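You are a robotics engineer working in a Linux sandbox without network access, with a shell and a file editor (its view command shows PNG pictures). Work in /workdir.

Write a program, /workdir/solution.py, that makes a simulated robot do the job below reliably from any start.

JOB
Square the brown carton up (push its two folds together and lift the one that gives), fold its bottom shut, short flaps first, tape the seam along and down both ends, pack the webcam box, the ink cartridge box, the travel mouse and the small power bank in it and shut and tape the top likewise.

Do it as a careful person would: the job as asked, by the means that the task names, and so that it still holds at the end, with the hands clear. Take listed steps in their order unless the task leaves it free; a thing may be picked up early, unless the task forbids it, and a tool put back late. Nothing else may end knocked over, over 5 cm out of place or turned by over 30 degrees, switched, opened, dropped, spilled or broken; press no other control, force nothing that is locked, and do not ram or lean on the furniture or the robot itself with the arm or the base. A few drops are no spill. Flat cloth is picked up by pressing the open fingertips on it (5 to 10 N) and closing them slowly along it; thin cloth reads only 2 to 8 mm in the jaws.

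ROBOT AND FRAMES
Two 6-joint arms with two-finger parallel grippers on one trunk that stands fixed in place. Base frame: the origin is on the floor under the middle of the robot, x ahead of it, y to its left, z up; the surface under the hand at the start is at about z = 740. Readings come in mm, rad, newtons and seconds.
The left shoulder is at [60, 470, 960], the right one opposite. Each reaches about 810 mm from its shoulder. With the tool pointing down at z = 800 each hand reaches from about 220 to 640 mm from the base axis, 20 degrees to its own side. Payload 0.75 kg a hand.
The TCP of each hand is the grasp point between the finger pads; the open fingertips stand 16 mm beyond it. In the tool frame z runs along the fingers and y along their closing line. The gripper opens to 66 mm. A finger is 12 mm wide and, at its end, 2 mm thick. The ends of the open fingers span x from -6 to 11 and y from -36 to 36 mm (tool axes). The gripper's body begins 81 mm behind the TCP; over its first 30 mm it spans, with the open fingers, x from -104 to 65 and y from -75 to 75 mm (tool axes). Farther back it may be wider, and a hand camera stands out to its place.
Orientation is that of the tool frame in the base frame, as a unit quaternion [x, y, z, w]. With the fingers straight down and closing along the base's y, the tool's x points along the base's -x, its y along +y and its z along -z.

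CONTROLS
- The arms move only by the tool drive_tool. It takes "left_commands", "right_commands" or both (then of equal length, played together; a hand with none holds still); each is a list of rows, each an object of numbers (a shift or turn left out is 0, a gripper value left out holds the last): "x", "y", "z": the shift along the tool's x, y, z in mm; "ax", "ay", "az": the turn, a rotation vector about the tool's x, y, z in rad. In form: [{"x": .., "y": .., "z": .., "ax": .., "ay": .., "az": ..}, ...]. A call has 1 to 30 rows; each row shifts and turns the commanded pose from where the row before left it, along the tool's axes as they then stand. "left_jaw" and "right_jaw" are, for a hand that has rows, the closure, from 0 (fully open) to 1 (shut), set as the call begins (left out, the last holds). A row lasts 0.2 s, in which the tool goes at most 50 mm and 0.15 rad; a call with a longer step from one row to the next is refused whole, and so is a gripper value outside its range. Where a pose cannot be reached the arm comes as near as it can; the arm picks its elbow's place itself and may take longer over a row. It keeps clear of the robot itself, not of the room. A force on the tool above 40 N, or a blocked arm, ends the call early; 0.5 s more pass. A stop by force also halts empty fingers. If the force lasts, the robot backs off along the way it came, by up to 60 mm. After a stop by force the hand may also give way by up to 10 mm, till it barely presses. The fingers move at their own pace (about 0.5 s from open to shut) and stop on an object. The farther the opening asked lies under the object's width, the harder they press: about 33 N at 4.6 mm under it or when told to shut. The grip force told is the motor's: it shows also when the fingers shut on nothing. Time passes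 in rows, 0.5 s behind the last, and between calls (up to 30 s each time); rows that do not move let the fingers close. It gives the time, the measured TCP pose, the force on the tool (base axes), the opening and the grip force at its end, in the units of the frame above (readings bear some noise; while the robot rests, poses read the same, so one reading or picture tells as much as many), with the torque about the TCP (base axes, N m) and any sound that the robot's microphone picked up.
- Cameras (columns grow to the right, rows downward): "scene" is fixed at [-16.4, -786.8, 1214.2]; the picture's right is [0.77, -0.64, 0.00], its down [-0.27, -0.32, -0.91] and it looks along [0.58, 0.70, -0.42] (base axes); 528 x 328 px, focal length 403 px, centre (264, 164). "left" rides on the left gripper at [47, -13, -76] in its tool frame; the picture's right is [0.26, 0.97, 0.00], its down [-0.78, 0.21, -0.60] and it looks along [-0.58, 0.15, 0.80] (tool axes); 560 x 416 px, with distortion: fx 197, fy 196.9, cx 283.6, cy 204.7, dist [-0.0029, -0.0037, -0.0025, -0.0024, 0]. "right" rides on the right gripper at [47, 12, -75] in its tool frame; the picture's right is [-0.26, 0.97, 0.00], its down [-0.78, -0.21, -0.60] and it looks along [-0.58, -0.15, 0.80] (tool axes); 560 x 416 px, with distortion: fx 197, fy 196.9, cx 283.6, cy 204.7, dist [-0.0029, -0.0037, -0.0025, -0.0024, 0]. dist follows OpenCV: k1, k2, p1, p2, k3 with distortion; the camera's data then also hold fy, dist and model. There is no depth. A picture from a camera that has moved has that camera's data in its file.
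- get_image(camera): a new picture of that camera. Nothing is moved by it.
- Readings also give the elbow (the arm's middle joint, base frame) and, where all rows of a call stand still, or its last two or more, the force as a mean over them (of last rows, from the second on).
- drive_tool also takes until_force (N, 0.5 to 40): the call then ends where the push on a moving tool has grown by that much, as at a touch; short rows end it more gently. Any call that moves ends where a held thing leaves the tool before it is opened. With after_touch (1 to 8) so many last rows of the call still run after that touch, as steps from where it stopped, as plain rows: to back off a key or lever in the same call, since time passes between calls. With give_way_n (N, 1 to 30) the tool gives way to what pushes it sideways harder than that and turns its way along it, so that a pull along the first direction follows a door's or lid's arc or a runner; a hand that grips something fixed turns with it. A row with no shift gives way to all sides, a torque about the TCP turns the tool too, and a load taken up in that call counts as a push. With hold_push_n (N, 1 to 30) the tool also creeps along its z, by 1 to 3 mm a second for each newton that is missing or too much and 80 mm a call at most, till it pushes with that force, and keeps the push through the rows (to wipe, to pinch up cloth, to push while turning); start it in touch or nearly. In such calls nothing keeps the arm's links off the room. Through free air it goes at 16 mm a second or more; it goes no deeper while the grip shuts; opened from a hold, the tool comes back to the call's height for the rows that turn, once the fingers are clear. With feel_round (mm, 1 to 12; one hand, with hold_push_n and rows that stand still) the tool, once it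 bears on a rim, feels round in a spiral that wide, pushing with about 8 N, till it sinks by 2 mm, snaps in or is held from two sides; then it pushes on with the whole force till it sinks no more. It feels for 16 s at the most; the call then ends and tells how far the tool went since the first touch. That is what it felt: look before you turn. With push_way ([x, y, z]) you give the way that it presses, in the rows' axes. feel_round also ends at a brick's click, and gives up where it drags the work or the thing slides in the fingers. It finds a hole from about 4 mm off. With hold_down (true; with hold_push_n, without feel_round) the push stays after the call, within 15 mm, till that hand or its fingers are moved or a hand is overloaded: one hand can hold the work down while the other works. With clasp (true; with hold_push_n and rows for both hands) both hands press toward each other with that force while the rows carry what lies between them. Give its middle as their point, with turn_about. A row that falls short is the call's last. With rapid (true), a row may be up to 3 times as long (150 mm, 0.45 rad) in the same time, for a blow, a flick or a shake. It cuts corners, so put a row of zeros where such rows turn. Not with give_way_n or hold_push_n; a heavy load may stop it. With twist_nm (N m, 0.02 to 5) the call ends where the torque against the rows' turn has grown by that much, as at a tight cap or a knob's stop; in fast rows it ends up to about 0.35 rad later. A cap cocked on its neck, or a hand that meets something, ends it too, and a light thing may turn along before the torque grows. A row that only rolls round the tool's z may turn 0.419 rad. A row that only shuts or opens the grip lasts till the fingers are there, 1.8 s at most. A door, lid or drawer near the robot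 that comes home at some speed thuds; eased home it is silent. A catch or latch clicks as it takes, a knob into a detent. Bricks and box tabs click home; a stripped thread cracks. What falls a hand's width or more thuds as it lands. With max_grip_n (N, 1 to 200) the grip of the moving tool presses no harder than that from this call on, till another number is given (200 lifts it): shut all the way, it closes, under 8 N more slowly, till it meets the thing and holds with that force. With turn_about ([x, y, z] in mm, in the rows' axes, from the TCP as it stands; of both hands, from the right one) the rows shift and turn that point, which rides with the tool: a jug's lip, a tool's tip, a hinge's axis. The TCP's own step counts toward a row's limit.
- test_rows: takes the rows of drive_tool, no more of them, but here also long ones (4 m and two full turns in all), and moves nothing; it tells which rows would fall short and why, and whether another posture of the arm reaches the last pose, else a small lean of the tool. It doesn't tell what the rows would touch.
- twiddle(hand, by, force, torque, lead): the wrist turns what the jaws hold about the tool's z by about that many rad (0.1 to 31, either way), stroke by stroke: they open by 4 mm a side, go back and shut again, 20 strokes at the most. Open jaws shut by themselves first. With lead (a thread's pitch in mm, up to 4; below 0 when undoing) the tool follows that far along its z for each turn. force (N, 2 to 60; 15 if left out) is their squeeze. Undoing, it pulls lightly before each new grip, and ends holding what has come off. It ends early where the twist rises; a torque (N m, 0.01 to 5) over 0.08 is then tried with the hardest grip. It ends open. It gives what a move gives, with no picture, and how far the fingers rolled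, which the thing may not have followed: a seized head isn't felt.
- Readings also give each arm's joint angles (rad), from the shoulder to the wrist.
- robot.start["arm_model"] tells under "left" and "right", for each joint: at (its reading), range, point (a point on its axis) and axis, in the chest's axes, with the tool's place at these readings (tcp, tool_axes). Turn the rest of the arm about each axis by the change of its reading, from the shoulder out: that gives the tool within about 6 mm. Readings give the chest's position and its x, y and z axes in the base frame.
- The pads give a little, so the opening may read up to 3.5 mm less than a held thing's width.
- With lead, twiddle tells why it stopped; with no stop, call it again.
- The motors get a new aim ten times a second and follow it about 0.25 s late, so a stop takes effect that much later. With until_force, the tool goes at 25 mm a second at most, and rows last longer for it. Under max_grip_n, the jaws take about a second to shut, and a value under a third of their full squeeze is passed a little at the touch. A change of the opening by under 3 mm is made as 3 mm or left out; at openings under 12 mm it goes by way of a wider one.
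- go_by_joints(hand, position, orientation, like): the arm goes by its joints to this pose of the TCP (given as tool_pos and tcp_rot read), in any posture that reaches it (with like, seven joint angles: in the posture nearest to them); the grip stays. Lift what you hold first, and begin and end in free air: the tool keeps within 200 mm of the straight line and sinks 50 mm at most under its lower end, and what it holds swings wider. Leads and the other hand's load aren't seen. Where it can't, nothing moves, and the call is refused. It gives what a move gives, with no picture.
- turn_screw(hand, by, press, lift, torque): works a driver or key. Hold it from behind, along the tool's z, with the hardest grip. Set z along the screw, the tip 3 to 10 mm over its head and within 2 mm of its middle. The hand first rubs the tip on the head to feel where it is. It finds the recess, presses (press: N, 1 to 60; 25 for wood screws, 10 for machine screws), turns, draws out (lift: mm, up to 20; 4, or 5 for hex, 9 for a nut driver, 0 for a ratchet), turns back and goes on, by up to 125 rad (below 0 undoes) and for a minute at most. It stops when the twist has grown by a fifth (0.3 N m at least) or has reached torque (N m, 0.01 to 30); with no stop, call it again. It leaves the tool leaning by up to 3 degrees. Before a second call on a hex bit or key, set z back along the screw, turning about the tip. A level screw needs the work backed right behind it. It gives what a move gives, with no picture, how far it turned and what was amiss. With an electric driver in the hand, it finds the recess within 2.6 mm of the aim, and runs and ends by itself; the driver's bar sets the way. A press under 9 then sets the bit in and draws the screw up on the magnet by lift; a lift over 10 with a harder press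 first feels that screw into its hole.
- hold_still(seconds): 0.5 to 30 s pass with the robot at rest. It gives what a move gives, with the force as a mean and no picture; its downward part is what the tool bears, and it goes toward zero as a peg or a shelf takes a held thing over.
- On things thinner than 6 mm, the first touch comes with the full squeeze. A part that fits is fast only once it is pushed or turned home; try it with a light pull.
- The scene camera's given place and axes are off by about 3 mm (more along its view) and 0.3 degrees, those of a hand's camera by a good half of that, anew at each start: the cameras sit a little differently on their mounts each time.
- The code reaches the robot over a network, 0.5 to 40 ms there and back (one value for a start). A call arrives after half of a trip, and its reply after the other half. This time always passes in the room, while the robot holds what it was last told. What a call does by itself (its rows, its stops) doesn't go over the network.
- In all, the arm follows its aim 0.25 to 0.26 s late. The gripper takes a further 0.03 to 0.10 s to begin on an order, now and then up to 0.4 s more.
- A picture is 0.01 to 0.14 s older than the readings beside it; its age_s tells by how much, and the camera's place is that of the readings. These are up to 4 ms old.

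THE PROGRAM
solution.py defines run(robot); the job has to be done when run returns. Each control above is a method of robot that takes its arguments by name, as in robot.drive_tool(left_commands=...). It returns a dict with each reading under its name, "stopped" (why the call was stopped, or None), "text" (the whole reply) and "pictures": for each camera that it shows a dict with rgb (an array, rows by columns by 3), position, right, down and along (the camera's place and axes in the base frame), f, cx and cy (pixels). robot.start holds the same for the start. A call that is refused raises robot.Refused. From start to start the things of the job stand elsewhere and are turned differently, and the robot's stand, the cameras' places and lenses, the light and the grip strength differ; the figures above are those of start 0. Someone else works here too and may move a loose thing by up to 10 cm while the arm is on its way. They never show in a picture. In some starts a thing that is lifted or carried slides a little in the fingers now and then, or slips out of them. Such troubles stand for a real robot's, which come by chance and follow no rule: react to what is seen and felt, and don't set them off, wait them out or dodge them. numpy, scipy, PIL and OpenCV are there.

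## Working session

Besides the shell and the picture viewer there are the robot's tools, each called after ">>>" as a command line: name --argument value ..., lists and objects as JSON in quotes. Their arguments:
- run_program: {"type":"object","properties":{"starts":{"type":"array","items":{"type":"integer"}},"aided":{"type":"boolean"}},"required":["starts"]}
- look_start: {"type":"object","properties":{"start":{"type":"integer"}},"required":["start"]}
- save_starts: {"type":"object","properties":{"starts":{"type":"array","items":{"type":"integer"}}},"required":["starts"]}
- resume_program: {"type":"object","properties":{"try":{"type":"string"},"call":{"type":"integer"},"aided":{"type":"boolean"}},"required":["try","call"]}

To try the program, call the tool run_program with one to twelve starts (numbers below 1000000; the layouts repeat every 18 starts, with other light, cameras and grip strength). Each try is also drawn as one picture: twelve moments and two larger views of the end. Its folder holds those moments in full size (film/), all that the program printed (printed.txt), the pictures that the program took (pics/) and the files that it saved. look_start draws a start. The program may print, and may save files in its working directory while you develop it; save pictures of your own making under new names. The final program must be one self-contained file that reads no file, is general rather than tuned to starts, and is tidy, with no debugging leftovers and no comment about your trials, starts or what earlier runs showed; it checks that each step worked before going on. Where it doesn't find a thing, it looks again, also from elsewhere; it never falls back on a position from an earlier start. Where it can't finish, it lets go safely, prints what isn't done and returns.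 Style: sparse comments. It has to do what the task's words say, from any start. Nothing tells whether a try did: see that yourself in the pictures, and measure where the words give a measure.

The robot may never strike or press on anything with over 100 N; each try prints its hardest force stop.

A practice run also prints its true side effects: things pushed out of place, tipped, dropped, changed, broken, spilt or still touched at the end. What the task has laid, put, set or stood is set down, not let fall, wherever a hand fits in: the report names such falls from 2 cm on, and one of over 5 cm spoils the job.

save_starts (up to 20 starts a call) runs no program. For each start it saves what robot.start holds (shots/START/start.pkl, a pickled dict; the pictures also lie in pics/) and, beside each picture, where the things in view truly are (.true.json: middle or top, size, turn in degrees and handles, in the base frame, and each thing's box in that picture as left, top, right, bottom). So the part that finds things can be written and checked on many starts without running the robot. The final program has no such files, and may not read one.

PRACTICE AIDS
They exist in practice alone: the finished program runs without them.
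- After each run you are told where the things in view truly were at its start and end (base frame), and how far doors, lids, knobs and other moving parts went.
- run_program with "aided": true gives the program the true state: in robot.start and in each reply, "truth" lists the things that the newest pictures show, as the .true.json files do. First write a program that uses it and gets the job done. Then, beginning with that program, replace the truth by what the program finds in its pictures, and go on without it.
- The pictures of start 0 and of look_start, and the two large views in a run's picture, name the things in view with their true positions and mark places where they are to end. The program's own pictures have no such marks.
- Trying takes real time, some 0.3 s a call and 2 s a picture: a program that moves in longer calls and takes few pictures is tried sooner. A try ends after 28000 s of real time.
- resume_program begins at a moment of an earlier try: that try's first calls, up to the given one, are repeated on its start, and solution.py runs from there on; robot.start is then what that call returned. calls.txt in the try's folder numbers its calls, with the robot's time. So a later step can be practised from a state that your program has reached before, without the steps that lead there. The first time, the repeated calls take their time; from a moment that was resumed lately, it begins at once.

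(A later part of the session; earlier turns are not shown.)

```bash
cd /workdir && wc -l src/*.py && cat src/p5_steps.py | sed -n 1,480p
```

```text
     4 src/build.py
   170 src/dev.py
     3 src/e.py
     8 src/mk.py
   220 src/p1_geometry.py
   149 src/p2_body.py
   151 src/p3_views.py
   389 src/p4_shapes.py
   948 src/p5_steps.py
    82 src/p6_job.py
    47 src/x1.py
    19 src/x2.py
    13 src/x3.py
  2203 total


# ---------------------------------------------------------------- the steps

SURVEY = ((300, 400, 1120, -45, 45, 0), (330, 470, 1100, 0, 14, 0), (300, 190, 1100, -5, 24, 0),
          (400, 260, 1100, -20, 8, 75), (420, 150, 1050, -40, 20, 0), (420, 200, 1070, -55, 22, -75),
          (480, 380, 1080, -90, 35, 0), (330, 300, 1100, -15, 8, 0), (400, 260, 1020, -35, 48, 0))
CAMERAS = HANDS + ('scene',)
ASIDE = {'left': (vec(330, 400, 1050), tool(-15, 10)), 'right': (vec(400, -400, 1080), tool(20))}


class Workplace:
    """Knows where things are and looks for them."""

    def __init__(self, robot):
        self.body = Body(robot)
        self.left, self.right = self.body.arms.values()
        self.plan = Plan()
        self.carton = self.sighted = self.station = self.bare = self.wooden = self.backdrop = None
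        self.gun = self.gun_home = self.held = self.carried = self.handled = None
        self.items, self.packed, self.doubts = {}, set(), []
        self.leans = cycle((33, 28, 38, 30, 36))

    def survey(self):
        views = self.body.look('scene')
        for x, y, z, azimuth, lean, roll in SURVEY:
            self.body.travel(left=(vec(x, y, z), tool(azimuth, lean, roll)), left_jaw=0, right_jaw=0,
                             right=(vec(x, -y - 50, z), tool(-azimuth, lean, -roll)))
            views += self.body.look(*HANDS)
        views += self.body.look('scene')
        points = calibrate(self.body, views)
        self.backdrop = points[(points[:, 0] > 540) & (points[:, 2] > TABLE + 60)]
        self.take_stock(views)
        return True

    def take_stock(self, views):
        balance(self.body, views)
        front, left, self.bare = map_table(views, self.plan)
        self.wooden = (self.plan.points[..., 0] > front) & (self.plan.points[..., 1] < left)
        self.station = vec(max(375, front + 100), -30, TABLE)
        self.items = {item.name: find_item(views, [(item, 1)], self.plan, self.wooden) for item in ITEMS}
        self.carton, (self.gun, quality) = find_flat_carton(views), find_gun(views, self.plan)
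        if quality < 0.25 or None in [self.carton, *self.items.values()]:
            raise Setback('not all things are found')
        for item in self.items.values():
            self.bare |= self.wooden & (np.linalg.norm(self.plan.points - item.pose[0], axis=2) < 80)

    def travel(self, **ways):
        self.body.obstacles = [self.carton.block()]
        self.body.travel(**ways)

    def watch(self, *hands):
        """Takes hands back to where they see the carton, and gives all cameras' views."""
        self.travel(**{hand: self.body.arms[hand].gaze(self.carton.pose[0], 430, 35) for hand in hands},
                    **{hand + '_jaw': 0 for hand in hands})
        return self.body.look(*CAMERAS)

    def locate(self, views, *guesses, shift=35, turn=14):
        """Takes the guess at the carton's state that the views bear out best."""
        for widening in (1, 3):
            found = [guess.fitted(views, widening * shift, widening * turn) for guess in guesses or [self.carton]]
            carton, quality = max(found, key=lambda result: result[0].evidence(views))
            if quality > 0.27:
                self.carton = carton
                return carton
        raise Setback('the carton is not as expected')

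    def see_shear(self, views, shears):
        for _ in range(2):
            self.locate(views, max((self.carton.sheared(shear) for shear in shears), key=lambda guess: support(
                views, guess.shape(), guess.pose, np.outer(range(-30, 31, 6), np.r_[guess.pose[1][:, 0], 0, 0, 0]),
                5)[0].max()), shift=30, turn=8)
            shears = [shear for shear in self.carton.shear + np.arange(-9, 10, 3) if shear > 1]
        return self.carton.shear

    def see_flaps(self, views, indices, angles=range(-10, 103, 7)):
        self.locate(views)
        self.carton = self.carton.with_flaps_seen(views, indices, angles)
        self.locate(views, shift=6, turn=3)
        return min(self.carton.upper[index] for index in indices)

    def at_station(self, taped):
        """While it is being packed, the carton stands nearer to the left arm."""
        packing = taped and len(self.packed) < len(self.items)
        return Carton.standing(self.station + (10 if packing else -30) * EY, -28, taped)

    def clasp(self, spot, yaw, angle=0, gap=0, force=0, height=0, lift=0):
        """Fingertips on the long walls of the carton, which is tipped to the right by the angle."""
        away = toward(yaw - 90)
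        normal, up = cos(angle) * away - sin(angle) * EZ, sin(angle) * away + cos(angle) * EZ
        height = height or self.carton.pose[0][2] - TABLE + 24
        point = spot + (76.5 - 1.5 * min(angle, 60)) * away + height * up + lift * EZ
        left, right = point - (153 + gap) * normal - 8 * up, point + gap * normal
        lean = np.interp(angle, (0, 45, 68, 86), (55, 78, 78, 56))
        skew = np.clip((self.left.stretch(on(left, tool(yaw - 90, 45))) - 562) / 2.2, 0, 40)
        fingers = tool(yaw - 90 + skew, 45)[:, 2]
        return {'left': self.left.bearing(on(left, frame(fingers, np.cross(away, fingers))), force * normal, left),
                'right': self.right.bearing(on(right, tool(min(90, 120 + yaw), lean), FRONT_OF_TIP), -force * normal, right)}

    def through(self, *stages, **options):
        self.body.go(**{hand: [stage[hand] for stage in stages] for hand in HANDS}, **options)

    def slide(self, spot, yaw):
        """Clasps the standing carton and slides it to a place, where it stays clasped."""
        start = self.carton
        self.travel(**self.clasp(start.spot, start.yaw, gap=50, lift=80), left_jaw=0, right_jaw=1)
        self.through(self.clasp(start.spot, start.yaw, gap=14), rest=1)
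        self.body.settle(*HANDS)
        self.through(self.clasp(start.spot, start.yaw, force=6), step=8, rest=1)
        self.through(*(self.clasp(start.spot + share * (spot - start.spot), start.yaw + share * (yaw - start.yaw), force=6)
                       for share in (0.5, 1)), step=12, rest=1)

    def recentre(self, within=20):
        """Brings the standing carton back to where both arms reach it well."""
        goal = self.at_station(bool(self.carton.lower[0]))
        for _ in range(2):
            start = self.carton
            shift, turn = goal.spot - start.spot, goal.yaw - start.yaw
            if norm(shift) < within and abs(turn) < within / 3.5:
                break
            self.slide(goal.spot + 5 * unit(shift), goal.yaw)
            self.through(self.clasp(goal.spot, goal.yaw, gap=14), self.clasp(goal.spot, goal.yaw, gap=50, lift=80), step=15)
            self.carton = replace(start, pose=goal.pose)
            self.locate(self.watch(*HANDS))
            within *= 1.4

    def see_item(self, name, views, reach):
        item = self.items[name]
        fits = [(lying, weight, *fit(views, lying.shape(), item.pose, sliding(20, 15)))
                for lying, weight in item.attitudes()]
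        lying, _, pose, quality = max(fits, key=lambda found: found[1] * found[3])
        near = cv2.morphologyEx((self.bare | self.wooden).astype(np.uint8), cv2.MORPH_CLOSE, np.ones((15, 15))) > 0
        near &= np.linalg.norm(self.plan.points - item.pose[0], axis=2) < reach
        if self.carton.upright:
            near &= (np.abs(placed(self.plan.points, inverse(self.carton.pose))[..., :2]) > (120, 85)).any(axis=2)
        seen = replace(lying, pose=pose) if quality > 0.5 else find_item(views, item.attitudes(), self.plan, near, 0.42)
        if seen is None and item.colour == 'white':
            seen = find_outline(views, item.attitudes(), self.plan, near)
        self.items[name] = seen or item
        return seen

    def view_of(self, spot, distance=280, lean=12, swing=0):
        self.travel(left=self.left.gaze(spot, distance, lean, self.left.radial(spot) + swing), left_jaw=0)
        return self.body.look('left')

    def search_item(self, name):
        """Looks for an item from above, then from other sides and farther afield, where a find is looked at again."""
        known, views = self.items[name], []
        for *stand, reach in ((280, 12, 0, 140), (330, 15, -45, 180), (420, 25, 0, 300), (420, 20, 35, 450)):
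            views += self.view_of(known.pose[0], *stand)
            seen = self.see_item(name, views, reach)
            if seen and (reach < 200 or self.see_item(name, self.view_of(seen.pose[0]), 60)):
                return self.items[name]
            self.items[name] = known
        raise Missing(f'the {name} is not found')


class Handling(Workplace):
    """Moves the things that are to be packed."""

    PACKING_PITCH = 25

    def blocks_but(self, name):
        return [item.block() for item in self.items.values() if item.name != name]

    def raised(self, pose):
        return moved(pose, 115 * EZ - 25 * toward(self.left.radial(pose[0])))

    def grip_merit(self, item, pose, carton=None):
        points = placed(HAND_POINTS, pose)
        return min(self.left.ease(pose), self.left.ease(self.raised(pose)), 4 * room(points, self.blocks_but(item.name)),
                   2 * (room(points, [(carton or self.carton).block()]) - 5), 40)

    def best_grip(self, item, pitches=(10, 0, 25, 38), carton=None):
        grips = [item.grip(pitch, turn) for pitch in pitches for turn in (0, 180)]
        return max(((self.grip_merit(item, grip, carton), grip) for grip in grips), key=lambda option: option[0])

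    def is_parked(self, item, margin=0):
        """Out of the way of the work on the carton, and where it can be taken for packing."""
        outline = placed(corners(*((-size / 2, size / 2) for size in item.size)), item.pose)
        limit = np.interp(np.abs(outline[:, 0] - self.station[0]), (100, 150, 190), (235, 170, 90))
        standing = self.at_station(True)
        standing = replace(standing, pose=moved(standing.pose, 20 * EY))
        return ((outline[:, 1] > limit + margin).all()
                and self.best_grip(item, [self.PACKING_PITCH], standing)[0] > 3 + margin)

    def parking_for(self, item):
        """Free places for the item, the handiest first."""
        bare = cv2.distanceTransform(self.bare.astype(np.uint8), cv2.DIST_L2, 5) * self.plan.CELL
        spots = self.plan.points[::4, ::4][bare[::4, ::4] > item.size[1] / 2 + 4]
        spots = spots[(spots[:, 1] > 120) & (np.linalg.norm(spots - self.left.shoulder, axis=1) < 700)]
        on_white = spots[:, 1] > self.plan.y[self.wooden.any(axis=0)][-1]
        costs = np.linalg.norm(spots - vec(430, 270, TABLE), axis=1) + 250 * on_white * (item.colour == 'white')
        for spot in spots[np.argsort(costs)]:
            for yaw in (-90, -65, -40, -115, 0):
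                parked = replace(item, pose=(spot, rot(EZ, yaw)))
                ends = placed(corners((-1, -0.5, 0, 0.5, 1), (-1, 0, 1), (0,)) * item.size / 2, parked.pose)
                cells = np.round((ends[:, :2] - (self.plan.x[0], self.plan.y[0])) / self.plan.CELL).astype(int)
                if ((cells < bare.shape).all() and bare[cells[:, 0], cells[:, 1]].min() > 6
                        and room(ends + 10 * EZ, self.blocks_but(item.name)) > 42 and self.is_parked(parked, 13)):
                    yield parked

    def draw_nearer(self, item):
        """Slides an item toward the left arm under a fingertip."""
        way = toward(self.left.radial(item.pose[0]) + 180)
        top = item.pose[0] + item.size[2] * EZ - 0.25 * item.size[1] * way * (not item.rounded)
        hand = 'left' if self.left.ease(self.left.touching(top)) > -12 else 'right'
        arm, length = self.body.arms[hand], np.clip(norm((top - self.left.shoulder)[:2]) - 560, 40, 110)
        if hand == 'right':
            self.travel(left=ASIDE['left'])
        self.travel(**{hand: arm.touching(top + 50 * EZ), hand + '_jaw': 1})
        self.body.go(rest=1, **{hand: arm.touching(top + 15 * EZ)})
        self.body.settle(hand)
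        self.body.go(step=10, rest=1, **{hand: [arm.touching(top - 11 * EZ + share * length * way) for share in (0, 0.5, 1)]})
        self.body.lift(70, hand)
        self.items[item.name] = replace(item, pose=moved(item.pose, 0.8 * length * way))
        if hand == 'right':
            self.watch('right')

    def pick(self, name, pitches=(10, 0, 25, 38)):
        """Takes an item up. While it is carried, its name and its pose in the hand are known."""
        body = self.body
        for attempt in range(7):
            item = self.search_item(name)
            _, grip = self.best_grip(item, pitches)
            if self.left.ease(grip) < 0:
                self.draw_nearer(item)
                continue
            self.travel(left=self.raised(grip))
            above = moved(grip, (item.bite + 24) * EZ)
            body.go(left=above, step=20, rest=1)
            body.settle('left', within=1.5)
            if self.still_there(item, body.look('left'), max(0.36, 0.55 - 0.08 * attempt)):
                body.go(left=grip, step=14, rest=1)
                body.grip('left', 0, 20)
                if abs(body.opening('left') - item.size[1]) < 7:
                    position, rotation = joined(inverse(body.pose('left')), item.pose)
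                    self.carried = name, (position * (1, 0, 1), rotation)
                    body.load['left'] = placed(item.shape()[0].points, self.carried[1])
                    body.go(left=[above, self.raised(grip)], step=22)
                    return
                body.grip('left', 66)
            body.go(left=[above, self.raised(grip)], step=22)
        raise Setback(f'the {name} could not be gripped')

    def still_there(self, item, views, sure):
        pose, quality = fit(views, item.shape(), item.pose, sliding(12, 8))
        return quality > sure and abs((pose[0] - item.pose[0]) @ item.pose[1][:, 1]) < 7

    def check_held(self):
        name, held = self.carried
        if self.body.opening('left') < self.items[name].size[1] - 12:
            self.release(66)
            raise Setback(f'the {name} has slipped out')

    def release(self, width):
        self.body.grip('left', width, 20)
        self.body.load['left'], self.carried = np.zeros((0, 3)), None

    def put_down(self):
        body, (name, held) = self.body, self.carried
        for parked in self.parking_for(self.items[name]):
            poses = [joined((parked.pose[0], parked.pose[1] @ rot(EZ, turn)), inverse(held)) for turn in (0, 180)]
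            pose = max(poses, key=lambda pose: self.grip_merit(parked, pose))
            if self.grip_merit(parked, pose) > 0:
                break
        else:
            parked, pose = self.items[name], joined(self.items[name].pose, inverse(held))
        self.check_held()
        self.travel(left=self.raised(pose))
        self.items[name] = parked
        self.check_held()
        body.go(left=[moved(pose, 60 * EZ), moved(pose, 25 * EZ)], step=20, rest=1)
        body.settle('left')
        body.go(left=moved(pose, -4 * EZ), step=10, rest=1)
        self.release(66)
        body.go(left=[moved(pose, 55 * EZ), self.raised(pose)], step=22)

    def park(self, name):
        self.pick(name)
        self.put_down()

    def clear_table(self):
        self.watch('right')
        for _ in range(2 * len(self.items)):
            if self.handled:
                self.search_item(self.handled)
            astray = [item for item in self.items.values() if not self.is_parked(item)]
            if not astray:
                return True
            self.handled = max(astray, key=lambda item: self.best_grip(item)[0] + item.pose[0][1] / 50).name
            self.park(self.handled)
        raise Setback('the things are still in the way')

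    def stow(self, name, x, tilt, floor):
        """Sets an item down in the carton, across it, with the hand tilted away from the nearer end."""
        body = self.body
        self.locate(self.watch('left'))
        self.recentre(28)
        carton = self.carton
        if self.best_grip(self.search_item(name), [self.PACKING_PITCH])[0] < 0:
            self.park(name)
        self.pick(name, [self.PACKING_PITCH])
        held, (along, across, _) = self.carried[1], carton.pose[1].T

        def pose(x, y, z, tilt):
            return carton.rim(x, y, z), rot(across, -tilt) @ tool(carton.yaw - 90, self.PACKING_PITCH)

        self.travel(left=pose(0, 150, 190, 10))
        body.go(left=[pose(0, -10, 175, 10), pose(0, -15, 135, 10)], step=25, rest=1)
        self.check_held()
        down = pose(x, -30, floor - 98 - (tool(0, self.PACKING_PITCH) @ held[0])[2] + 20 * sin(tilt), tilt)
        above = moved(down, (carton.rim(0, 0, 40)[2] - down[0][2]) * (EZ - 0.5 * sin(tilt) * along))
        body.go(left=above, step=15, rest=1)
        body.settle('left')
        body.go(left=down, step=10, rest=1)
        self.check_held()
        self.release(min(66, self.items[name].size[1] + 8))
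        body.go(left=[above, pose(0, -15, 150, 10)], step=20)

    def is_packed(self, name):
        """Looks into the carton for the item's colour. It takes more of white, since labels are white too."""
        carton, item = self.carton, self.items[name]
        view, = self.view_of(carton.rim(0, 0, -10), 330, 14)
        inside = carton.rim(0, 0, -45) + corners(range(-100, 101, 4), range(-68, 69, 4), (0,)) @ carton.pose[1].T
        area = 16 * view.read(coloured(view.shades(), item.colour), inside[None]).sum()
        return area > (0.66 if item.colour == 'white' else 0.12) * item.size[0] * item.size[1]

    def pack(self):
        ink, webcam, mouse, bank = self.items
        for name, x, tilt, base in ((ink, -14, 0, None), (webcam, 49, 14, None), (mouse, 51, 14, webcam),
                                    (bank, -7, 0, ink)):
            if name not in self.packed:
                with suppress(Missing):
                    self.stow(name, x, tilt, self.items[base].size[2] if base else 0)
                if not self.is_packed(name):
                    raise Setback(f'the {name} is not seen in the carton')
                self.packed.add(name)
        return True


class Shaping(Workplace):
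    """Opens the carton up and turns it about."""

    OVERBEND = 128

    def drag(self, goal):
        """Slides the flat carton along under the fingertips."""
        for attempt in range(6):
            start, turn = self.carton.spot, wrap(-90 - self.carton.yaw)
            if norm(goal - start) < 20 + 4 * attempt and abs(turn) < 4 + 1.5 * attempt:
                return
            turn += np.clip(turn, -4, 4)
            spots, shift = {'left': -85, 'right': 115}, goal - start
            if self.left.ease(self.left.touching(start - 85 * toward(self.carton.yaw))) < 0:
                spots, shift, turn = {'right': 0}, shift * max(0.4, 1 - 60 / norm(shift)), 0

            def poses(share, height):
                along = toward(self.carton.yaw + share ** 2 * turn)
                return {hand: self.body.arms[hand].touching(start + share * shift + x * along + height * EZ)
                        for hand, x in spots.items()}

            if 'left' not in spots:
                self.travel(left=ASIDE['left'])
            self.travel(**poses(0, 70), **{hand + '_jaw': 1 for hand in spots})
            self.body.go(step=15, rest=1, **poses(0, -4))
            self.body.go(step=15, rest=1, **{hand: [poses(share, -4)[hand] for share in (0.3, 0.55, 0.8, 1)]
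                                             for hand in spots})
            self.body.go(**poses(1, 70))
            self.carton = Carton.lying(start + shift, self.carton.yaw + turn, 2)
            self.locate(self.watch(*HANDS), shift=45, turn=16)
        raise Setback('the flat carton does not slide to its place')

    def stop_finger(self, lean, depth=8):
        along = toward(self.carton.yaw)
        return on(self.carton.spot - 122 * along - depth * EZ, tool(self.carton.yaw, lean, -90))

    def pop(self, lean):
        """Pushes the folds together, harder each time, and lifts the right one till it gives."""
        body, flat = self.body, self.carton

        def finger(overlap, height):
            return on(flat.spot + (268 - overlap) * toward(flat.yaw) + height * EZ, tool(flat.yaw + 190, lean),
                      BACK_OF_TIP)

        self.travel(left=moved(self.stop_finger(30), 75 * EZ), right=finger(-12, 65), left_jaw=1, right_jaw=1)
        body.settle(*HANDS)
        body.go(left=self.stop_finger(30), right=finger(-12, -4), step=15, rest=1)
        for overlap in (26, 34, 42, 52):
            body.go(right=[finger(overlap - 8, 0), finger(overlap - 3, 18), finger(overlap, 33)], step=8, rest=3)
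            views = body.look(*CAMERAS)
            self.carton = max((flat.sheared(shear) for shear in range(2, 40, 3)), key=lambda c: c.evidence(views, 3))
            if self.carton.shear > 7:
                return True
            body.go(right=[finger(-5, 30), finger(-10, -4)], step=15)
        body.lift(70, *HANDS)
        self.carton = flat
        return False

    def raise_walls(self):
        """Leads the fold up its arc, then bends the walls past square so that they spring back to it."""
        body, yaw = self.body, self.carton.yaw
        along = toward(yaw)

        def finger(angle, push, down=0):
            wall = cos(angle) * along + sin(angle) * EZ
            point = self.carton.spot + 110 * along + 3 * EZ + (150 - down) * wall
            return on(point - push * unit(220 * along + 150 * wall), tool(yaw + 190, 33), FRONT_OF_TIP)

        def presser(angle, height):
            point = self.carton.spot + (30 + 150 * cos(angle)) * along + (6 + 150 * sin(angle) + height) * EZ
            return on(point, tool(yaw, 25, -90))

        for angle, push, lean in ((20, 28, 30), (35, 26, 33), (50, 24, 38), (65, 22, 44), (78, 20, 48), (90, 18, 50)):
            if angle > self.carton.shear:
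                body.go(left=self.stop_finger(lean, 6), right=finger(angle, push), step=8, rest=1)
        body.go(right=finger(92, 12, 10), step=8, rest=1)
        aside = self.carton.spot - 180 * along
        body.go(left=[on(aside + 40 * EZ, tool(yaw, 45, -90)), on(aside - 20 * along + 200 * EZ, tool(yaw, 30, -90))])
        if self.see_shear(body.look(*CAMERAS), range(2, 100, 7)) < 60:
            raise Setback('the walls have not risen')
        body.go(left=[presser(92, 30), presser(94, -26)], step=14, rest=1)
        body.go(right=finger(87, -60, -40), step=15)
        top, angle, short = body.pose('left')[0][2], 94, 20
        while short > 2 and angle < 140:
            angle += min(12, 0.7 * short + 1)
            body.go(left=presser(angle, -24 + 0.35 * (angle - 105)), step=10, rest=2)
            short = self.OVERBEND - 90 - np.degrees(np.arccos(min(1, 1 - (top - body.pose('left')[0][2]) / 150)))
        body.wait(1.5)
        body.go(left=[presser(angle, -14) for angle in (120, 105, 90)], step=7, rest=1)
        body.go(left=presser(90, 70))

    def square_up(self):
        views = self.watch(*HANDS)
        if self.carton.shear < 5 and self.carton.fitted(views, 30, 8)[1] < 0.33:
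            self.carton = find_flat_carton(views) or self.carton
        if self.see_shear(views, range(2, 115, 7)) > 70:
            return True
        if self.carton.shear < 12:
            self.carton = self.carton.sheared(2)
            self.drag(vec(max(380, self.station[0] - 10), -20, TABLE))
        if self.carton.shear >= 12 or self.pop(next(self.leans)):
            self.raise_walls()

    def reorient(self, move, goal):
        """Makes the move unless the carton is seen upright or lying as the goal is."""
        self.locate(self.watch(*HANDS), self.carton, *self.doubts, shift=45, turn=16)
        self.doubts = []
        if self.carton.upright == goal.upright:
            return True
        self.doubts = [goal]
        move(goal)
        self.carton, self.doubts = goal, [self.carton]

    def stand_up(self, taped):
        return self.reorient(self.lift_by_flap, self.at_station(taped))

    def lay_down(self):
        return self.reorient(self.tip_over, Carton.lying(self.station + vec(15, -113, 0), 0, lower=(90,) * 4))

    def lift_by_flap(self, standing):
        """Pinches the topmost flap at one end of the lying carton and sets the carton on its other end."""
        body, lying = self.body, self.carton
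        along, outward = lying.pose[1][:, 0], (1 if standing.lower[0] else -1) * lying.pose[1][:, 2]
        hinge = lying.pose[0] + 77 * sin(lying.shear) * EZ + 75 * cos(lying.shear) * along + 50.5 * outward
        foot = standing.pose[0][2] - TABLE

        def pinch(bend, lean, back=0):
            flap = cos(bend) * outward + sin(bend) * EZ
            fingers = sin(lean) * along - cos(lean) * flap
            return hinge + 50 * flap - back * fingers, frame(fingers, np.cross(along, fingers))

        def carried(share, lift=25, back=0):
            turn = rot(EZ, share ** 1.3 * wrap(standing.yaw - 4 - lying.yaw)) @ rot(np.cross(outward, EZ), 90 * share)
            centre = lying.pose[0] + share * (standing.pose[0] - foot / 7 * EX - lying.pose[0]) - 30 * sin(180 * share) * EX
            centre[2] = TABLE + 77 * cos(90 * share) + foot * sin(90 * share) + lift
            position, rotation = pinch(20 - 18 * share, 22 + 10 * share, back)
            return centre + turn @ (position - lying.pose[0]), turn @ rotation

        self.travel(left=pinch(20, 22, 70), left_jaw=0)
```

```bash
cd /workdir && sed -n 480,950p src/p5_steps.py
```

```text
        self.travel(left=pinch(20, 22, 70), left_jaw=0)
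        body.settle('left')
        body.go(left=pinch(20, 22), step=18, rest=1)
        body.grip('left', 0)
        body.go(left=[carried(share) for share in (0.15, 0.3, 0.45, 0.6, 0.8, 1)], step=22, rest=2)
        body.settle('left', within=6)
        body.go(left=carried(1, -2), step=8, rest=1)
        body.grip('left', 40)
        body.go(left=carried(1, 0, 90), step=20)

    def tip_over(self, lying):
        """Squeezes the standing carton between the hands and lays it on its long wall."""
        body, goal = self.body, lying.spot + 113 * EY

        def poses(angle, **details):
            return self.clasp(goal, 0, angle, **details)

        self.slide(goal, 0)
        for angle in (15, 30, 45, 60):
            self.through(poses(angle - 7, force=6), poses(angle, force=6), step=12, rest=1)
        self.through(poses(66, force=2), dict(poses(72), left=poses(70, gap=40)['left']), step=15)
        body.go(right=[poses(angle, height=height)['right'] for angle, height in ((80, 160), (86, 195))], step=15)
        body.go(right=moved(poses(86, height=215)['right'], 120 * EZ))


class Closing(Workplace):
    """Folds the flaps at the upper end."""

    STIFFNESS = 0.1, 0.24

    def finger(self, hand, flap, along, angle, out, off=3):
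        """Shut fingers on the outer face of a flap."""
        carton, side = self.carton, self.body.arms[hand].side
        if flap > 1:
            rotation = tool(carton.yaw + (-65 if side > 0 else 85), 36, -90 * side)
        else:
            tilt = rot(carton.pose[1][:, 1], -side * np.interp(angle, (80, 165), ((24, 10)[flap], 2)))
            pitch = np.interp(angle - out / 8, (-15, 60), ((12, 36)[flap], 15 if flap and along < 0 else 12))
            rotation = tilt @ tool(carton.yaw - 90 * side, pitch)
        return on(carton.on_flap(flap, angle, out, along, off), rotation)

    def pushing(self, hand, flap, along, angle, out, force):
        pose = self.finger(hand, flap, along, angle, out)
        return self.body.arms[hand].bearing(pose, force * self.carton.flap_way(flap, angle + 90), placed(vec(*TIP), pose))

    def above(self, hand, flap, along):
        return self.finger(hand, flap, along, min(self.carton.upper[flap], 40) / 2, 118, 36)

    def miss(self, hand, flap, along, angle, out):
        """The way from the fingertip to its place on the flap."""
        return self.carton.on_flap(flap, angle, out, along, 3) - placed(vec(*TIP), self.body.pose(hand))

    def bend(self, **jobs):
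        """Folds flaps, each job being a flap, a place along it and an angle. Flaps folded less than flat end pressed.

        The fingers keep in step and at first slide toward the hinges, so that they press the carton down
        rather than push it away."""
        body, rest = self.body, {flap: min(self.carton.upper[flap], last - 25) for flap, _, last in jobs.values()}
        body.go(rest=1, **{hand: [self.above(hand, flap, along), self.finger(hand, flap, along, rest[flap], 65, 16)]
                           for hand, (flap, along, _) in jobs.items()})
        body.settle(*jobs)
        trim = dict.fromkeys(jobs, np.zeros(3))
        for turn in (3, 12, 22, 33, 46, 60, 75, 90, 110, 130, 145, 165):
            aims = {hand: (flap, along, min(rest[flap] + turn, last), np.interp(turn, (3, 60), (63, 52)) - 4 * (flap < 2))
                    for hand, (flap, along, last) in jobs.items()}
            for _ in range(3):
                body.go(step=12, rest=1, **{
                    hand: moved(self.pushing(hand, *aim, 1 + self.STIFFNESS[aim[0] > 1] * min(aim[2] - rest[aim[0]], 45)),
                                trim[hand]) for hand, aim in aims.items()})
                misses = {hand: self.miss(hand, *aim) for hand, aim in aims.items()}
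                trim = {hand: capped(trim[hand] + 0.7 * misses[hand], 28) for hand in jobs}
                if max(map(norm, misses.values())) < 7:
                    break
            if max(map(norm, misses.values())) > 19:
                raise Setback('a flap is caught')
            if all(aims[hand][2] == jobs[hand][2] for hand in jobs):
                break
        pressing = {hand: moved(self.pushing(hand, flap, along, last + 13, 50, 18), trim[hand] * (1, 1, 0))
                    for hand, (flap, along, last) in jobs.items() if last <= 90}
        if pressing:
            body.go(step=12, rest=1, **pressing)

    def fold_short_flaps(self, hold_far):
        """Bends them in well past flat, since they spring back. The far one may be held down instead."""
        jobs = {'left': (0, -14, 153), 'right': (1, -21, 90) if hold_far else (1, 14, 153)}
        self.travel(left_jaw=1, right_jaw=1, **{hand: self.above(hand, *jobs[hand][:2]) for hand in HANDS})
        self.bend(**jobs)
        self.body.wait(4)
        self.body.go(step=20, **{hand: [self.finger(hand, *jobs[hand][:2], *stage) for stage in ((130, 47), (80, 47), (15, 115))]
                                 for hand in HANDS[:2 - hold_far]})
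        self.carton = replace(self.carton, upper=(90, 90) + self.carton.upper[2:])

    def fold_long_flaps(self, **places):
        self.bend(**{hand: (2 + HANDS.index(hand), x, 78) for hand, x in places.items()})
        for hand in places:
            self.carton = self.carton.folded(2 + HANDS.index(hand), 88)

    def let_rise(self, hand, x):
        flap = 2 + HANDS.index(hand)
        self.body.go(**{hand: [self.finger(hand, flap, x, 45, 55, 10), self.finger(hand, flap, x, 10, 95, 0)]})
        self.carton = self.carton.folded(flap, 47)

    def straddling(self, angle, off):
        return on(self.carton.on_flap(2, angle, 42, -50, off), tool(self.carton.yaw - 10, 35), (9, 33, 16))

    def straddle(self, x):
        """While the right hand keeps its flap down, the left one comes to hold both."""
        body = self.body
        self.let_rise('left', x)
        body.go(left=self.straddling(30, 75), left_jaw=0, rest=1)
        self.carton = replace(self.carton, shear=90)
        self.see_flaps(body.look(*CAMERAS), [2, 3], range(0, 95, 7))
        if self.carton.upper[3] < 62 or self.carton.upper[2] < 20:
            raise Setback('the long flaps have not folded')
        body.settle('left')
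        body.go(left=[self.straddling(35, 25), self.straddling(65, 0), self.straddling(90, -22)], step=15, rest=1)
        body.go(right=self.finger('right', 3, 50, 90, 40, 80))
        self.carton = replace(self.carton, upper=(90, 90, 88, 88))
        height = (body.pose('left')[0] - self.straddling(90, 0)[0])[2]
        if self.see_flaps(self.watch('right'), [3], range(20, 95, 7)) < 62 or height > 16:
            raise Setback('the long flaps are not held down')

    def close_empty(self):
        for _ in range(2 * (max(self.carton.upper[2:]) < 25)):
            self.fold_short_flaps(False)
            self.see_upper_end()
            if min(self.carton.upper[:2]) > 84:
                break
        if min(self.carton.upper[:2]) < 70 and max(self.carton.upper[2:]) < 25:
            raise Setback('the short flaps do not stay down')
        self.recentre()
        self.travel(left=self.above('left', 2, 0), right=self.above('right', 3, 0), left_jaw=1, right_jaw=1)
        lead = self.carton.upper[2] - self.carton.upper[3]
        for hands in [HANDS] if abs(lead) < 25 else zip(HANDS if lead > 0 else HANDS[::-1]):
            self.fold_long_flaps(**dict.fromkeys(hands, 0))
        self.let_rise('right', 0)
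        self.fold_long_flaps(right=55)
        self.straddle(0)

    def close_packed(self):
        """The far short flap has no room to be bent in, so it is held down till a long flap lies on it."""
        if self.carton.upper[2] < 25:
            self.fold_short_flaps(True)
        else:
            self.travel(left=self.above('left', 2, -20), right=self.above('right', 3, 55), left_jaw=1, right_jaw=1)
        self.fold_long_flaps(left=-20)
        self.body.lift(105, 'right')
        self.body.go(right=self.above('right', 3, 55), rest=1)
        if self.see_flaps(self.body.look(*CAMERAS), [2], range(0, 95, 7)) < 62:
            raise Setback('a long flap is caught on the short ones')
        self.fold_long_flaps(right=55)
        self.straddle(-20)

    def see_upper_end(self):
        views = self.watch(*HANDS)
        if not self.carton.lower[0]:
            self.see_shear(views, range(78, 109, 6))
        self.see_flaps(views, [2, 3])
        if max(self.carton.upper[2:]) < 40:
            self.see_flaps(views, [0, 1])

    def close(self):
        """Ends with the left hand holding the long flaps down."""
        self.recentre(20 if self.carton.lower[0] or min(self.carton.upper[:2]) > 75 else 65)
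        if self.carton.shut:
            self.travel(left=self.straddling(90, 70), left_jaw=0)
            self.body.settle('left')
            self.body.go(left=self.straddling(90, -22), step=15, rest=1)
        elif self.carton.lower[0]:
            self.close_packed()
        else:
            self.close_empty()


class Taping(Workplace):
    """Works the tape gun, which hangs from the right hand."""

    GRASP, PINCH = vec(46, 0, -1), vec(35, 0, -2)
    CANT = 2
    WALL, RIDE = 124, 12

    def in_hand(self, pivot):
        """The gun's pose in the hand once it has swung down about the pinch."""
        rotation = rot(EY, -pivot) @ np.diag(vec(1, -1, -1))
        return -rotation @ self.PINCH, rotation

    def grip_on_gun(self):
        point, yaw = placed(self.GRASP, self.gun), heading(self.gun[1][:, 0])
        poses = [(point, tool(yaw + 180 + skew)) for skew in (0, 3, -3, 6, -6, 9, -9, 12, -12, 15, -15)]
        return min(poses, key=lambda pose: max(171, abs(self.right.solve(self.body.command_for('right', pose))[5])))

    def see_gun(self):
        self.travel(right=self.right.gaze(placed(vec(90, 0, 0), self.gun), 330, 8), right_jaw=0)
        gun = find_gun(self.body.look(*CAMERAS), self.plan)
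        if gun is None:
            raise Setback('the tape gun is not found')
        self.gun = gun

    def take_gun(self, force=24):
        """Lifts it in a grip light enough for it to swing down, then grips it hard."""
        body = self.body
        self.see_gun()
        for _ in range(3):
            self.travel(right=moved(self.grip_on_gun(), 100 * EZ))
            body.go(right=moved(self.grip_on_gun(), 55 * EZ), rest=1)
            body.settle('right')
            gun, quality = fit(body.look('right', 'scene'), GUN, self.gun, np.diag(vec(12, 12, 6, 0, 0, 5))[[0, 1, 2, 5]])
            if quality > 0.3:
                self.gun = gun
                break
            body.lift(100, 'right')
            self.see_gun()
        grip = self.grip_on_gun()
        body.go(right=moved(grip, 35 * EZ), step=12, rest=1)
        body.settle('right', within=1.5)
        body.go(right=grip, step=10, rest=1)
        body.settle('right')
        body.grip('right', 0, force)
        if body.opening('right') < 10:
            raise Setback('the tape gun is not in the hand')
        self.held, self.gun_home = self.in_hand(44), self.gun_home or self.gun
        body.load['right'] = placed(GUN_POINTS, self.held)
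        body.go(right=moved(grip, 200 * EZ), step=16, rest=2)
        body.grip('right', 0)
        body.go(right=moved(grip, 250 * EZ), step=20)
        self.travel(right=ASIDE['right'])

    def see_gun_in_hand(self, views, span):
        """The gun's pose in the hand, where it turns about the pinch and may slide a little, or None."""
        hand, pinch = self.body.pose('right'), inverse(self.held)[0]
        shape = [Lump(lump.points - pinch) for lump in GUN]
        pivots = (self.pivot_of(self.held) + np.arange(-span, span + 1, 4)).clip(0, 68)
        gun = max((joined(hand, (np.zeros(3), self.in_hand(pivot)[1])) for pivot in pivots),
                  key=lambda pose: support(views, shape, pose, grain=6)[0][0])
        screens = [Lump(placed(lump.points, joined(inverse(gun), self.carton.pose))) for lump in self.carton.shape()]
        freedom = (np.kron(np.eye(2), gun[1].T) * vec(4, 0, 3, 0, 5, 0)[:, None])[::2]
        gun, quality = fit(views, shape, gun, freedom, screens)
        return joined(inverse(hand), (placed(-pinch, gun), gun[1])) if quality > 0.25 else None

    @staticmethod
    def pivot_of(held):
        return heading(placed(ROLLER, held)[[0, 2]])

    def follow(self, view):
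        """Follows the carton's small shifts in the scene camera, as the hands' cameras are too near."""
        seen, quality = (self.sighted or self.carton).fitted([view], 16, 8)
        if quality > 0.35:
            if self.sighted:
                self.carton = replace(self.carton, pose=joined(seen.pose, joined(inverse(self.sighted.pose), self.carton.pose)))
            self.sighted = seen

    def sight(self, span=12):
        if self.body.opening('right') < 10:
            raise Setback('the tape gun has slipped out')
        views = self.body.look('left', 'scene')
        self.follow(views[-1])
        seen = self.see_gun_in_hand(views, span)
        self.held = seen or self.held
        return seen

    def fetch_gun(self):
        for force in (24, 19, 22):
            self.take_gun(force)
            self.travel(right=self.roller_at(120, 60, 4))
            if self.sight(44) and self.pivot_of(self.held) > 28:
                return
            self.return_gun()
        raise Setback('the tape gun does not hang right')

    def cant_at(self, x):
        return np.interp(x, (110, 124), (self.CANT, 0))

    def roller_at(self, x, z, lean, push=(0, 0)):
        """The hand's pose with the roller over the seam, the handle leaning ahead, and pushing so."""
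        along, across, _ = self.carton.pose[1].T
        point, force = self.carton.rim(x, 0, z), push[0] * along + push[1] * EZ
        gun = on(point, rot(across, -lean) @ np.c_[-EZ, along, -across] @ rot(EY, self.cant_at(x)), ROLLER)
        pose = self.right.bearing(joined(gun, inverse(self.held)), force, point)
        return moved(pose, -0.4 * (push[0] <= 0) * ((placed(ROLLER, joined(pose, self.held)) - point) @ across) * across)

    def roller(self):
        """Where the roller is, measured from the middle of the upper rim."""
        point = placed(ROLLER, joined(self.body.pose('right'), self.held))
        return placed(point, inverse(self.carton.pose)) - 50.5 * EZ

    def steer(self, cant, gain=0.6):
        """Brings the roller back toward the seam and its axle back to level."""
        hand, across = self.body.pose('right'), self.carton.pose[1][:, 1]
        gun = joined(hand, self.held)
        righting = gain * (cant - np.degrees(np.arcsin(gun[1][:, 0] @ across))) * np.cross(gun[1][:, 0], across)
        lever = placed(ROLLER, gun) - hand[0]
        shift, turn = self.body.bias['right']
        self.body.bias['right'] = (shift + lever - rot(righting) @ lever - gain * np.clip(self.roller()[1], -8, 8) * across,
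                                   turn + righting)

    def roll(self, *stages, step=12):
        """Leads the roller on, and tells whether tape has run out."""
        body = self.body
        body.heard = ''
        body.go(right=[self.roller_at(*stage) for stage in stages], step=step, rest=1)
        self.steer(self.cant_at(stages[-1][0]))
        return 'rip' in body.heard

    def hover(self, *stages):
        """Brings the roller to a place off the carton, truly in line with the seam."""
        self.body.go(right=[self.roller_at(*stage) for stage in stages], step=22, rest=1)
        self.body.settle('right')

    def lean_for(self, x, heights, leans):
        """The first of the leans that the arm reaches there, clear of the robot's deck and of what stands behind."""
        backdrop = KDTree(np.r_[self.backdrop, [vec(9999, 0, 0)] * 6])

        def margin(pose):
            points = placed(np.r_[HAND_POINTS, placed(GUN_POINTS, self.held)], pose)
            return min(self.right.ease(pose) + 5, pose[0][2] - 903, backdrop.query(points, 6)[0][:, -1].min() - 32)

        return max(leans, key=lambda lean: min(0, *(margin(self.roller_at(x, z, lean)) for z in heights)))

    def tries(self):
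        """Counts the tries at getting the tape to take; the later ones are made a little to either side."""
        for again, shift in enumerate((0, 0, 7, -14)):
            self.carton = replace(self.carton, pose=moved(self.carton.pose, shift * self.carton.pose[1][:, 1]))
            yield again
        raise Setback('the tape does not take')

    def tape_far_end(self):
        """A push across the handle pries the fingers, so it starts light and grows as the roller climbs to the top."""
        depth = -35 if self.carton.lower[0] else -48
        lean = self.lean_for(143, (10, depth - 8), range(-30, 7, 4))
        self.hover((140, 32, lean / 2))
        for again in self.tries():
            force = 5 + 1.5 * again
            self.hover((143, self.roller()[2] + 6, lean), (144, 10, lean))
            self.sight()
            self.hover((142, depth, lean))
            climb = ((-18, 1), (0, 2), (20 - lean / 4, 3))
            if self.roll((self.WALL, depth, lean, (-force, 0))) and any(
                    [self.roll((self.WALL, z, lean, (-force - more, 0))) for z, more in climb]):
                return self.hover((118, 32, lean / 2), (98, 30, 0))

    def over_carton(self, x, y, z, turn=50):
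        return on(self.carton.rim(x, y, z), tool(self.carton.yaw - turn, 38, -90))

    def roll_seam(self, start, goal):
        """Rolls along the top. The roller is set down afresh where it has strayed or no tape has run."""
        for again in self.tries():
            self.sight()
            x, y, z = self.roller()
            if again or z > 21 or abs(y) > 5:
                if z < 21:
                    self.hover((x, 30, 0))
                    self.sight()
                self.hover((start, 29, 0))
                self.roll((start - 5, self.RIDE, 0, (0, -15)))
            if self.roll((goal, self.RIDE, 0, (0, -15))):
                return

    def tape_top(self):
        """Once the tape holds the flaps, the left hand makes way."""
        self.roll_seam(97, 25)
        above = moved(self.body.pose('left'), 45 * EZ)
        self.body.go(left=[above, moved(above, 130 * self.carton.pose[1][:, 1]), self.over_carton(-50, 160, 100, 65)])
        self.roll_seam(40, -39)
        self.roll_seam(-24, -100)
        self.roll((max(-126, -100 - (self.roller()[0] + 105)), self.RIDE, 0, (0, -15)))

    def sight_and_hold(self):
        """The left hand looks back at the gun, then holds the carton on the seam, where the push cannot turn it."""
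        body = self.body
        body.go(left=on(vec(*self.carton.rim(-100, 45)[:2], 1025), tool(self.carton.yaw - 96, 22)), left_jaw=1, rest=1)
        self.sight()
        body.go(left=[self.over_carton(0, 50, 60), self.over_carton(0, 3, 20)], rest=1)
        body.settle('left')
        body.go(left=self.left.bearing(self.over_carton(0, 3, 0), -15 * EZ, self.carton.rim(0, 3)), step=8, rest=1)
        self.follow(*body.look('scene'))

    def tape_near_end(self):
        body, lean = self.body, self.lean_for(-self.WALL, (-50,), range(80, 55, -4))
        force, depth = np.interp(lean, (60, 80), (5, 10)), np.interp(lean, (60, 80), (-40, -56))

        def press(*heights, more=0):
            self.hover((-141, heights[0], lean))
            laid = [self.roll((-self.WALL, z, lean, (force + more, 0))) for z in heights]
            self.hover((-143, heights[-1], lean))
            return any(laid)

        self.hover((-104, 32, 0), (-130, 30, 30), (-143, 8, lean))
        for again in self.tries():
            self.sight_and_hold()
            if press(-14, (depth - 14) / 2, more=1.5 * again):
                break
            self.hover((-143, 8, lean))
            body.go(left=self.over_carton(0, 50, 60))
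        press(-30, depth, more=1)
        body.go(right=[self.roller_at(*stage) for stage in ((-155, -32, 55), (-175, 0, 25), (-160, 80, 0))], step=22)
        body.go(left=[self.over_carton(0, 10, 50), self.over_carton(30, 150, 120)])
        body.go(right=self.roller_at(-20, 95, 0))

    def lowering(self, skew, lean):
        """The hand's way in laying the gun down, roller first, so that it swings back to level."""
        yaw, pitch = heading(self.gun_home[1][:, 0]) + skew, self.pivot_of(self.held) - lean
        roller = placed(vec(100, 0, -3), self.gun_home) + 140 * toward(yaw)
        stages = [(pitch, 80), (pitch, 35)] + [(angle, 0) for angle in np.linspace(pitch, 0, 5)] + [(0, 100)]
        return [(roller + (208 * sin(angle) + height) * EZ - 208 * cos(angle) * toward(yaw), tool(yaw, lean, 180))
                for angle, height in stages]

    def return_gun(self):
        body = self.body

        def merit(way):
            twist = np.ptp([self.right.solve(pose)[5] for pose in way])
            return min(-10, 90 - twist, *map(self.right.ease, way))

        way = max((self.lowering(skew, lean) for skew in sorted(range(-20, 21, 4), key=abs) for lean in (12, 0, 24)),
                  key=merit)
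        self.travel(right=ASIDE['right'])
        self.travel(right=way[0])
        body.go(right=way[1], rest=1)
        body.settle('right')
        body.go(right=way[2:-1], step=15, rest=1)
        body.grip('right', 66)
        body.load['right'] = np.zeros((0, 3))
        self.held, self.gun = None, self.gun_home
        body.go(right=way[-1])

    def seal(self):
        """Up the far end, along the seam and down the near end, in one strip."""
        _, right, scene = self.watch('right')
        self.carton, self.sighted = replace(self.carton, upper=(90,) * 4), None
        self.locate([right, scene], shift=14, turn=7)
        self.follow(scene)
        self.fetch_gun()
        self.tape_far_end()
        self.tape_top()
        self.tape_near_end()
        self.return_gun()

    def tape_length(self, views, start, way, normal):
        """How far tape, which is redder than card, runs unbroken from a point of the seam."""
        carton, steps = self.carton, np.arange(8, 216, 4)
        points = carton.rim(*start) + (steps[:, None, None] * way + np.outer((-12, 0, 12, -52, -38, 38, 52), EY)) @ carton.pose[1].T
        covered = np.zeros(len(steps), bool)
        for view in views:
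            if unit(view.position - points[0, 1]) @ carton.pose[1] @ normal > 0.15:
                tone = view.read(view.shades(), points) @ vec(1, -1, 0)
                covered |= ((np.median(tone[:, :3], axis=1) - np.median(tone[:, 3:], axis=1) > 0.05)
                            & (view.read(view.clear, points).min(axis=1) > 0.99))
        return 4 + 4 * int(np.argmin(np.r_[covered, False]))

    def tape_cover(self, views):
        self.locate(views, shift=20, turn=7)
        return [self.tape_length(views, *face) for face in (((113, 0, 0), -EZ, EX), ((108, 0, 3), -EX, EZ),
                                                            ((-113, 0, 0), -EZ, -EX))]

    def is_taped(self):
        carton = self.carton
        self.travel(left=self.left.gaze(carton.rim(-90, 0, -10), 380, 35),
                    right=self.right.gaze(carton.rim(111, 0, -20), 270, 45, carton.yaw + 125))
        far, top, near = self.tape_cover(self.body.look(*CAMERAS))
        self.watch('right')
        return top >= 204 and min(far, near) >= 36

    def tidy_gun(self):
        self.see_gun()
        shift = placed(vec(100, 0, 0), self.gun) - placed(vec(100, 0, 0), self.gun_home)
        if norm(shift) < 35 and norm(turn_between(self.gun[1], self.gun_home[1])) < 25:
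            return True
        self.take_gun()
        self.return_gun()
```

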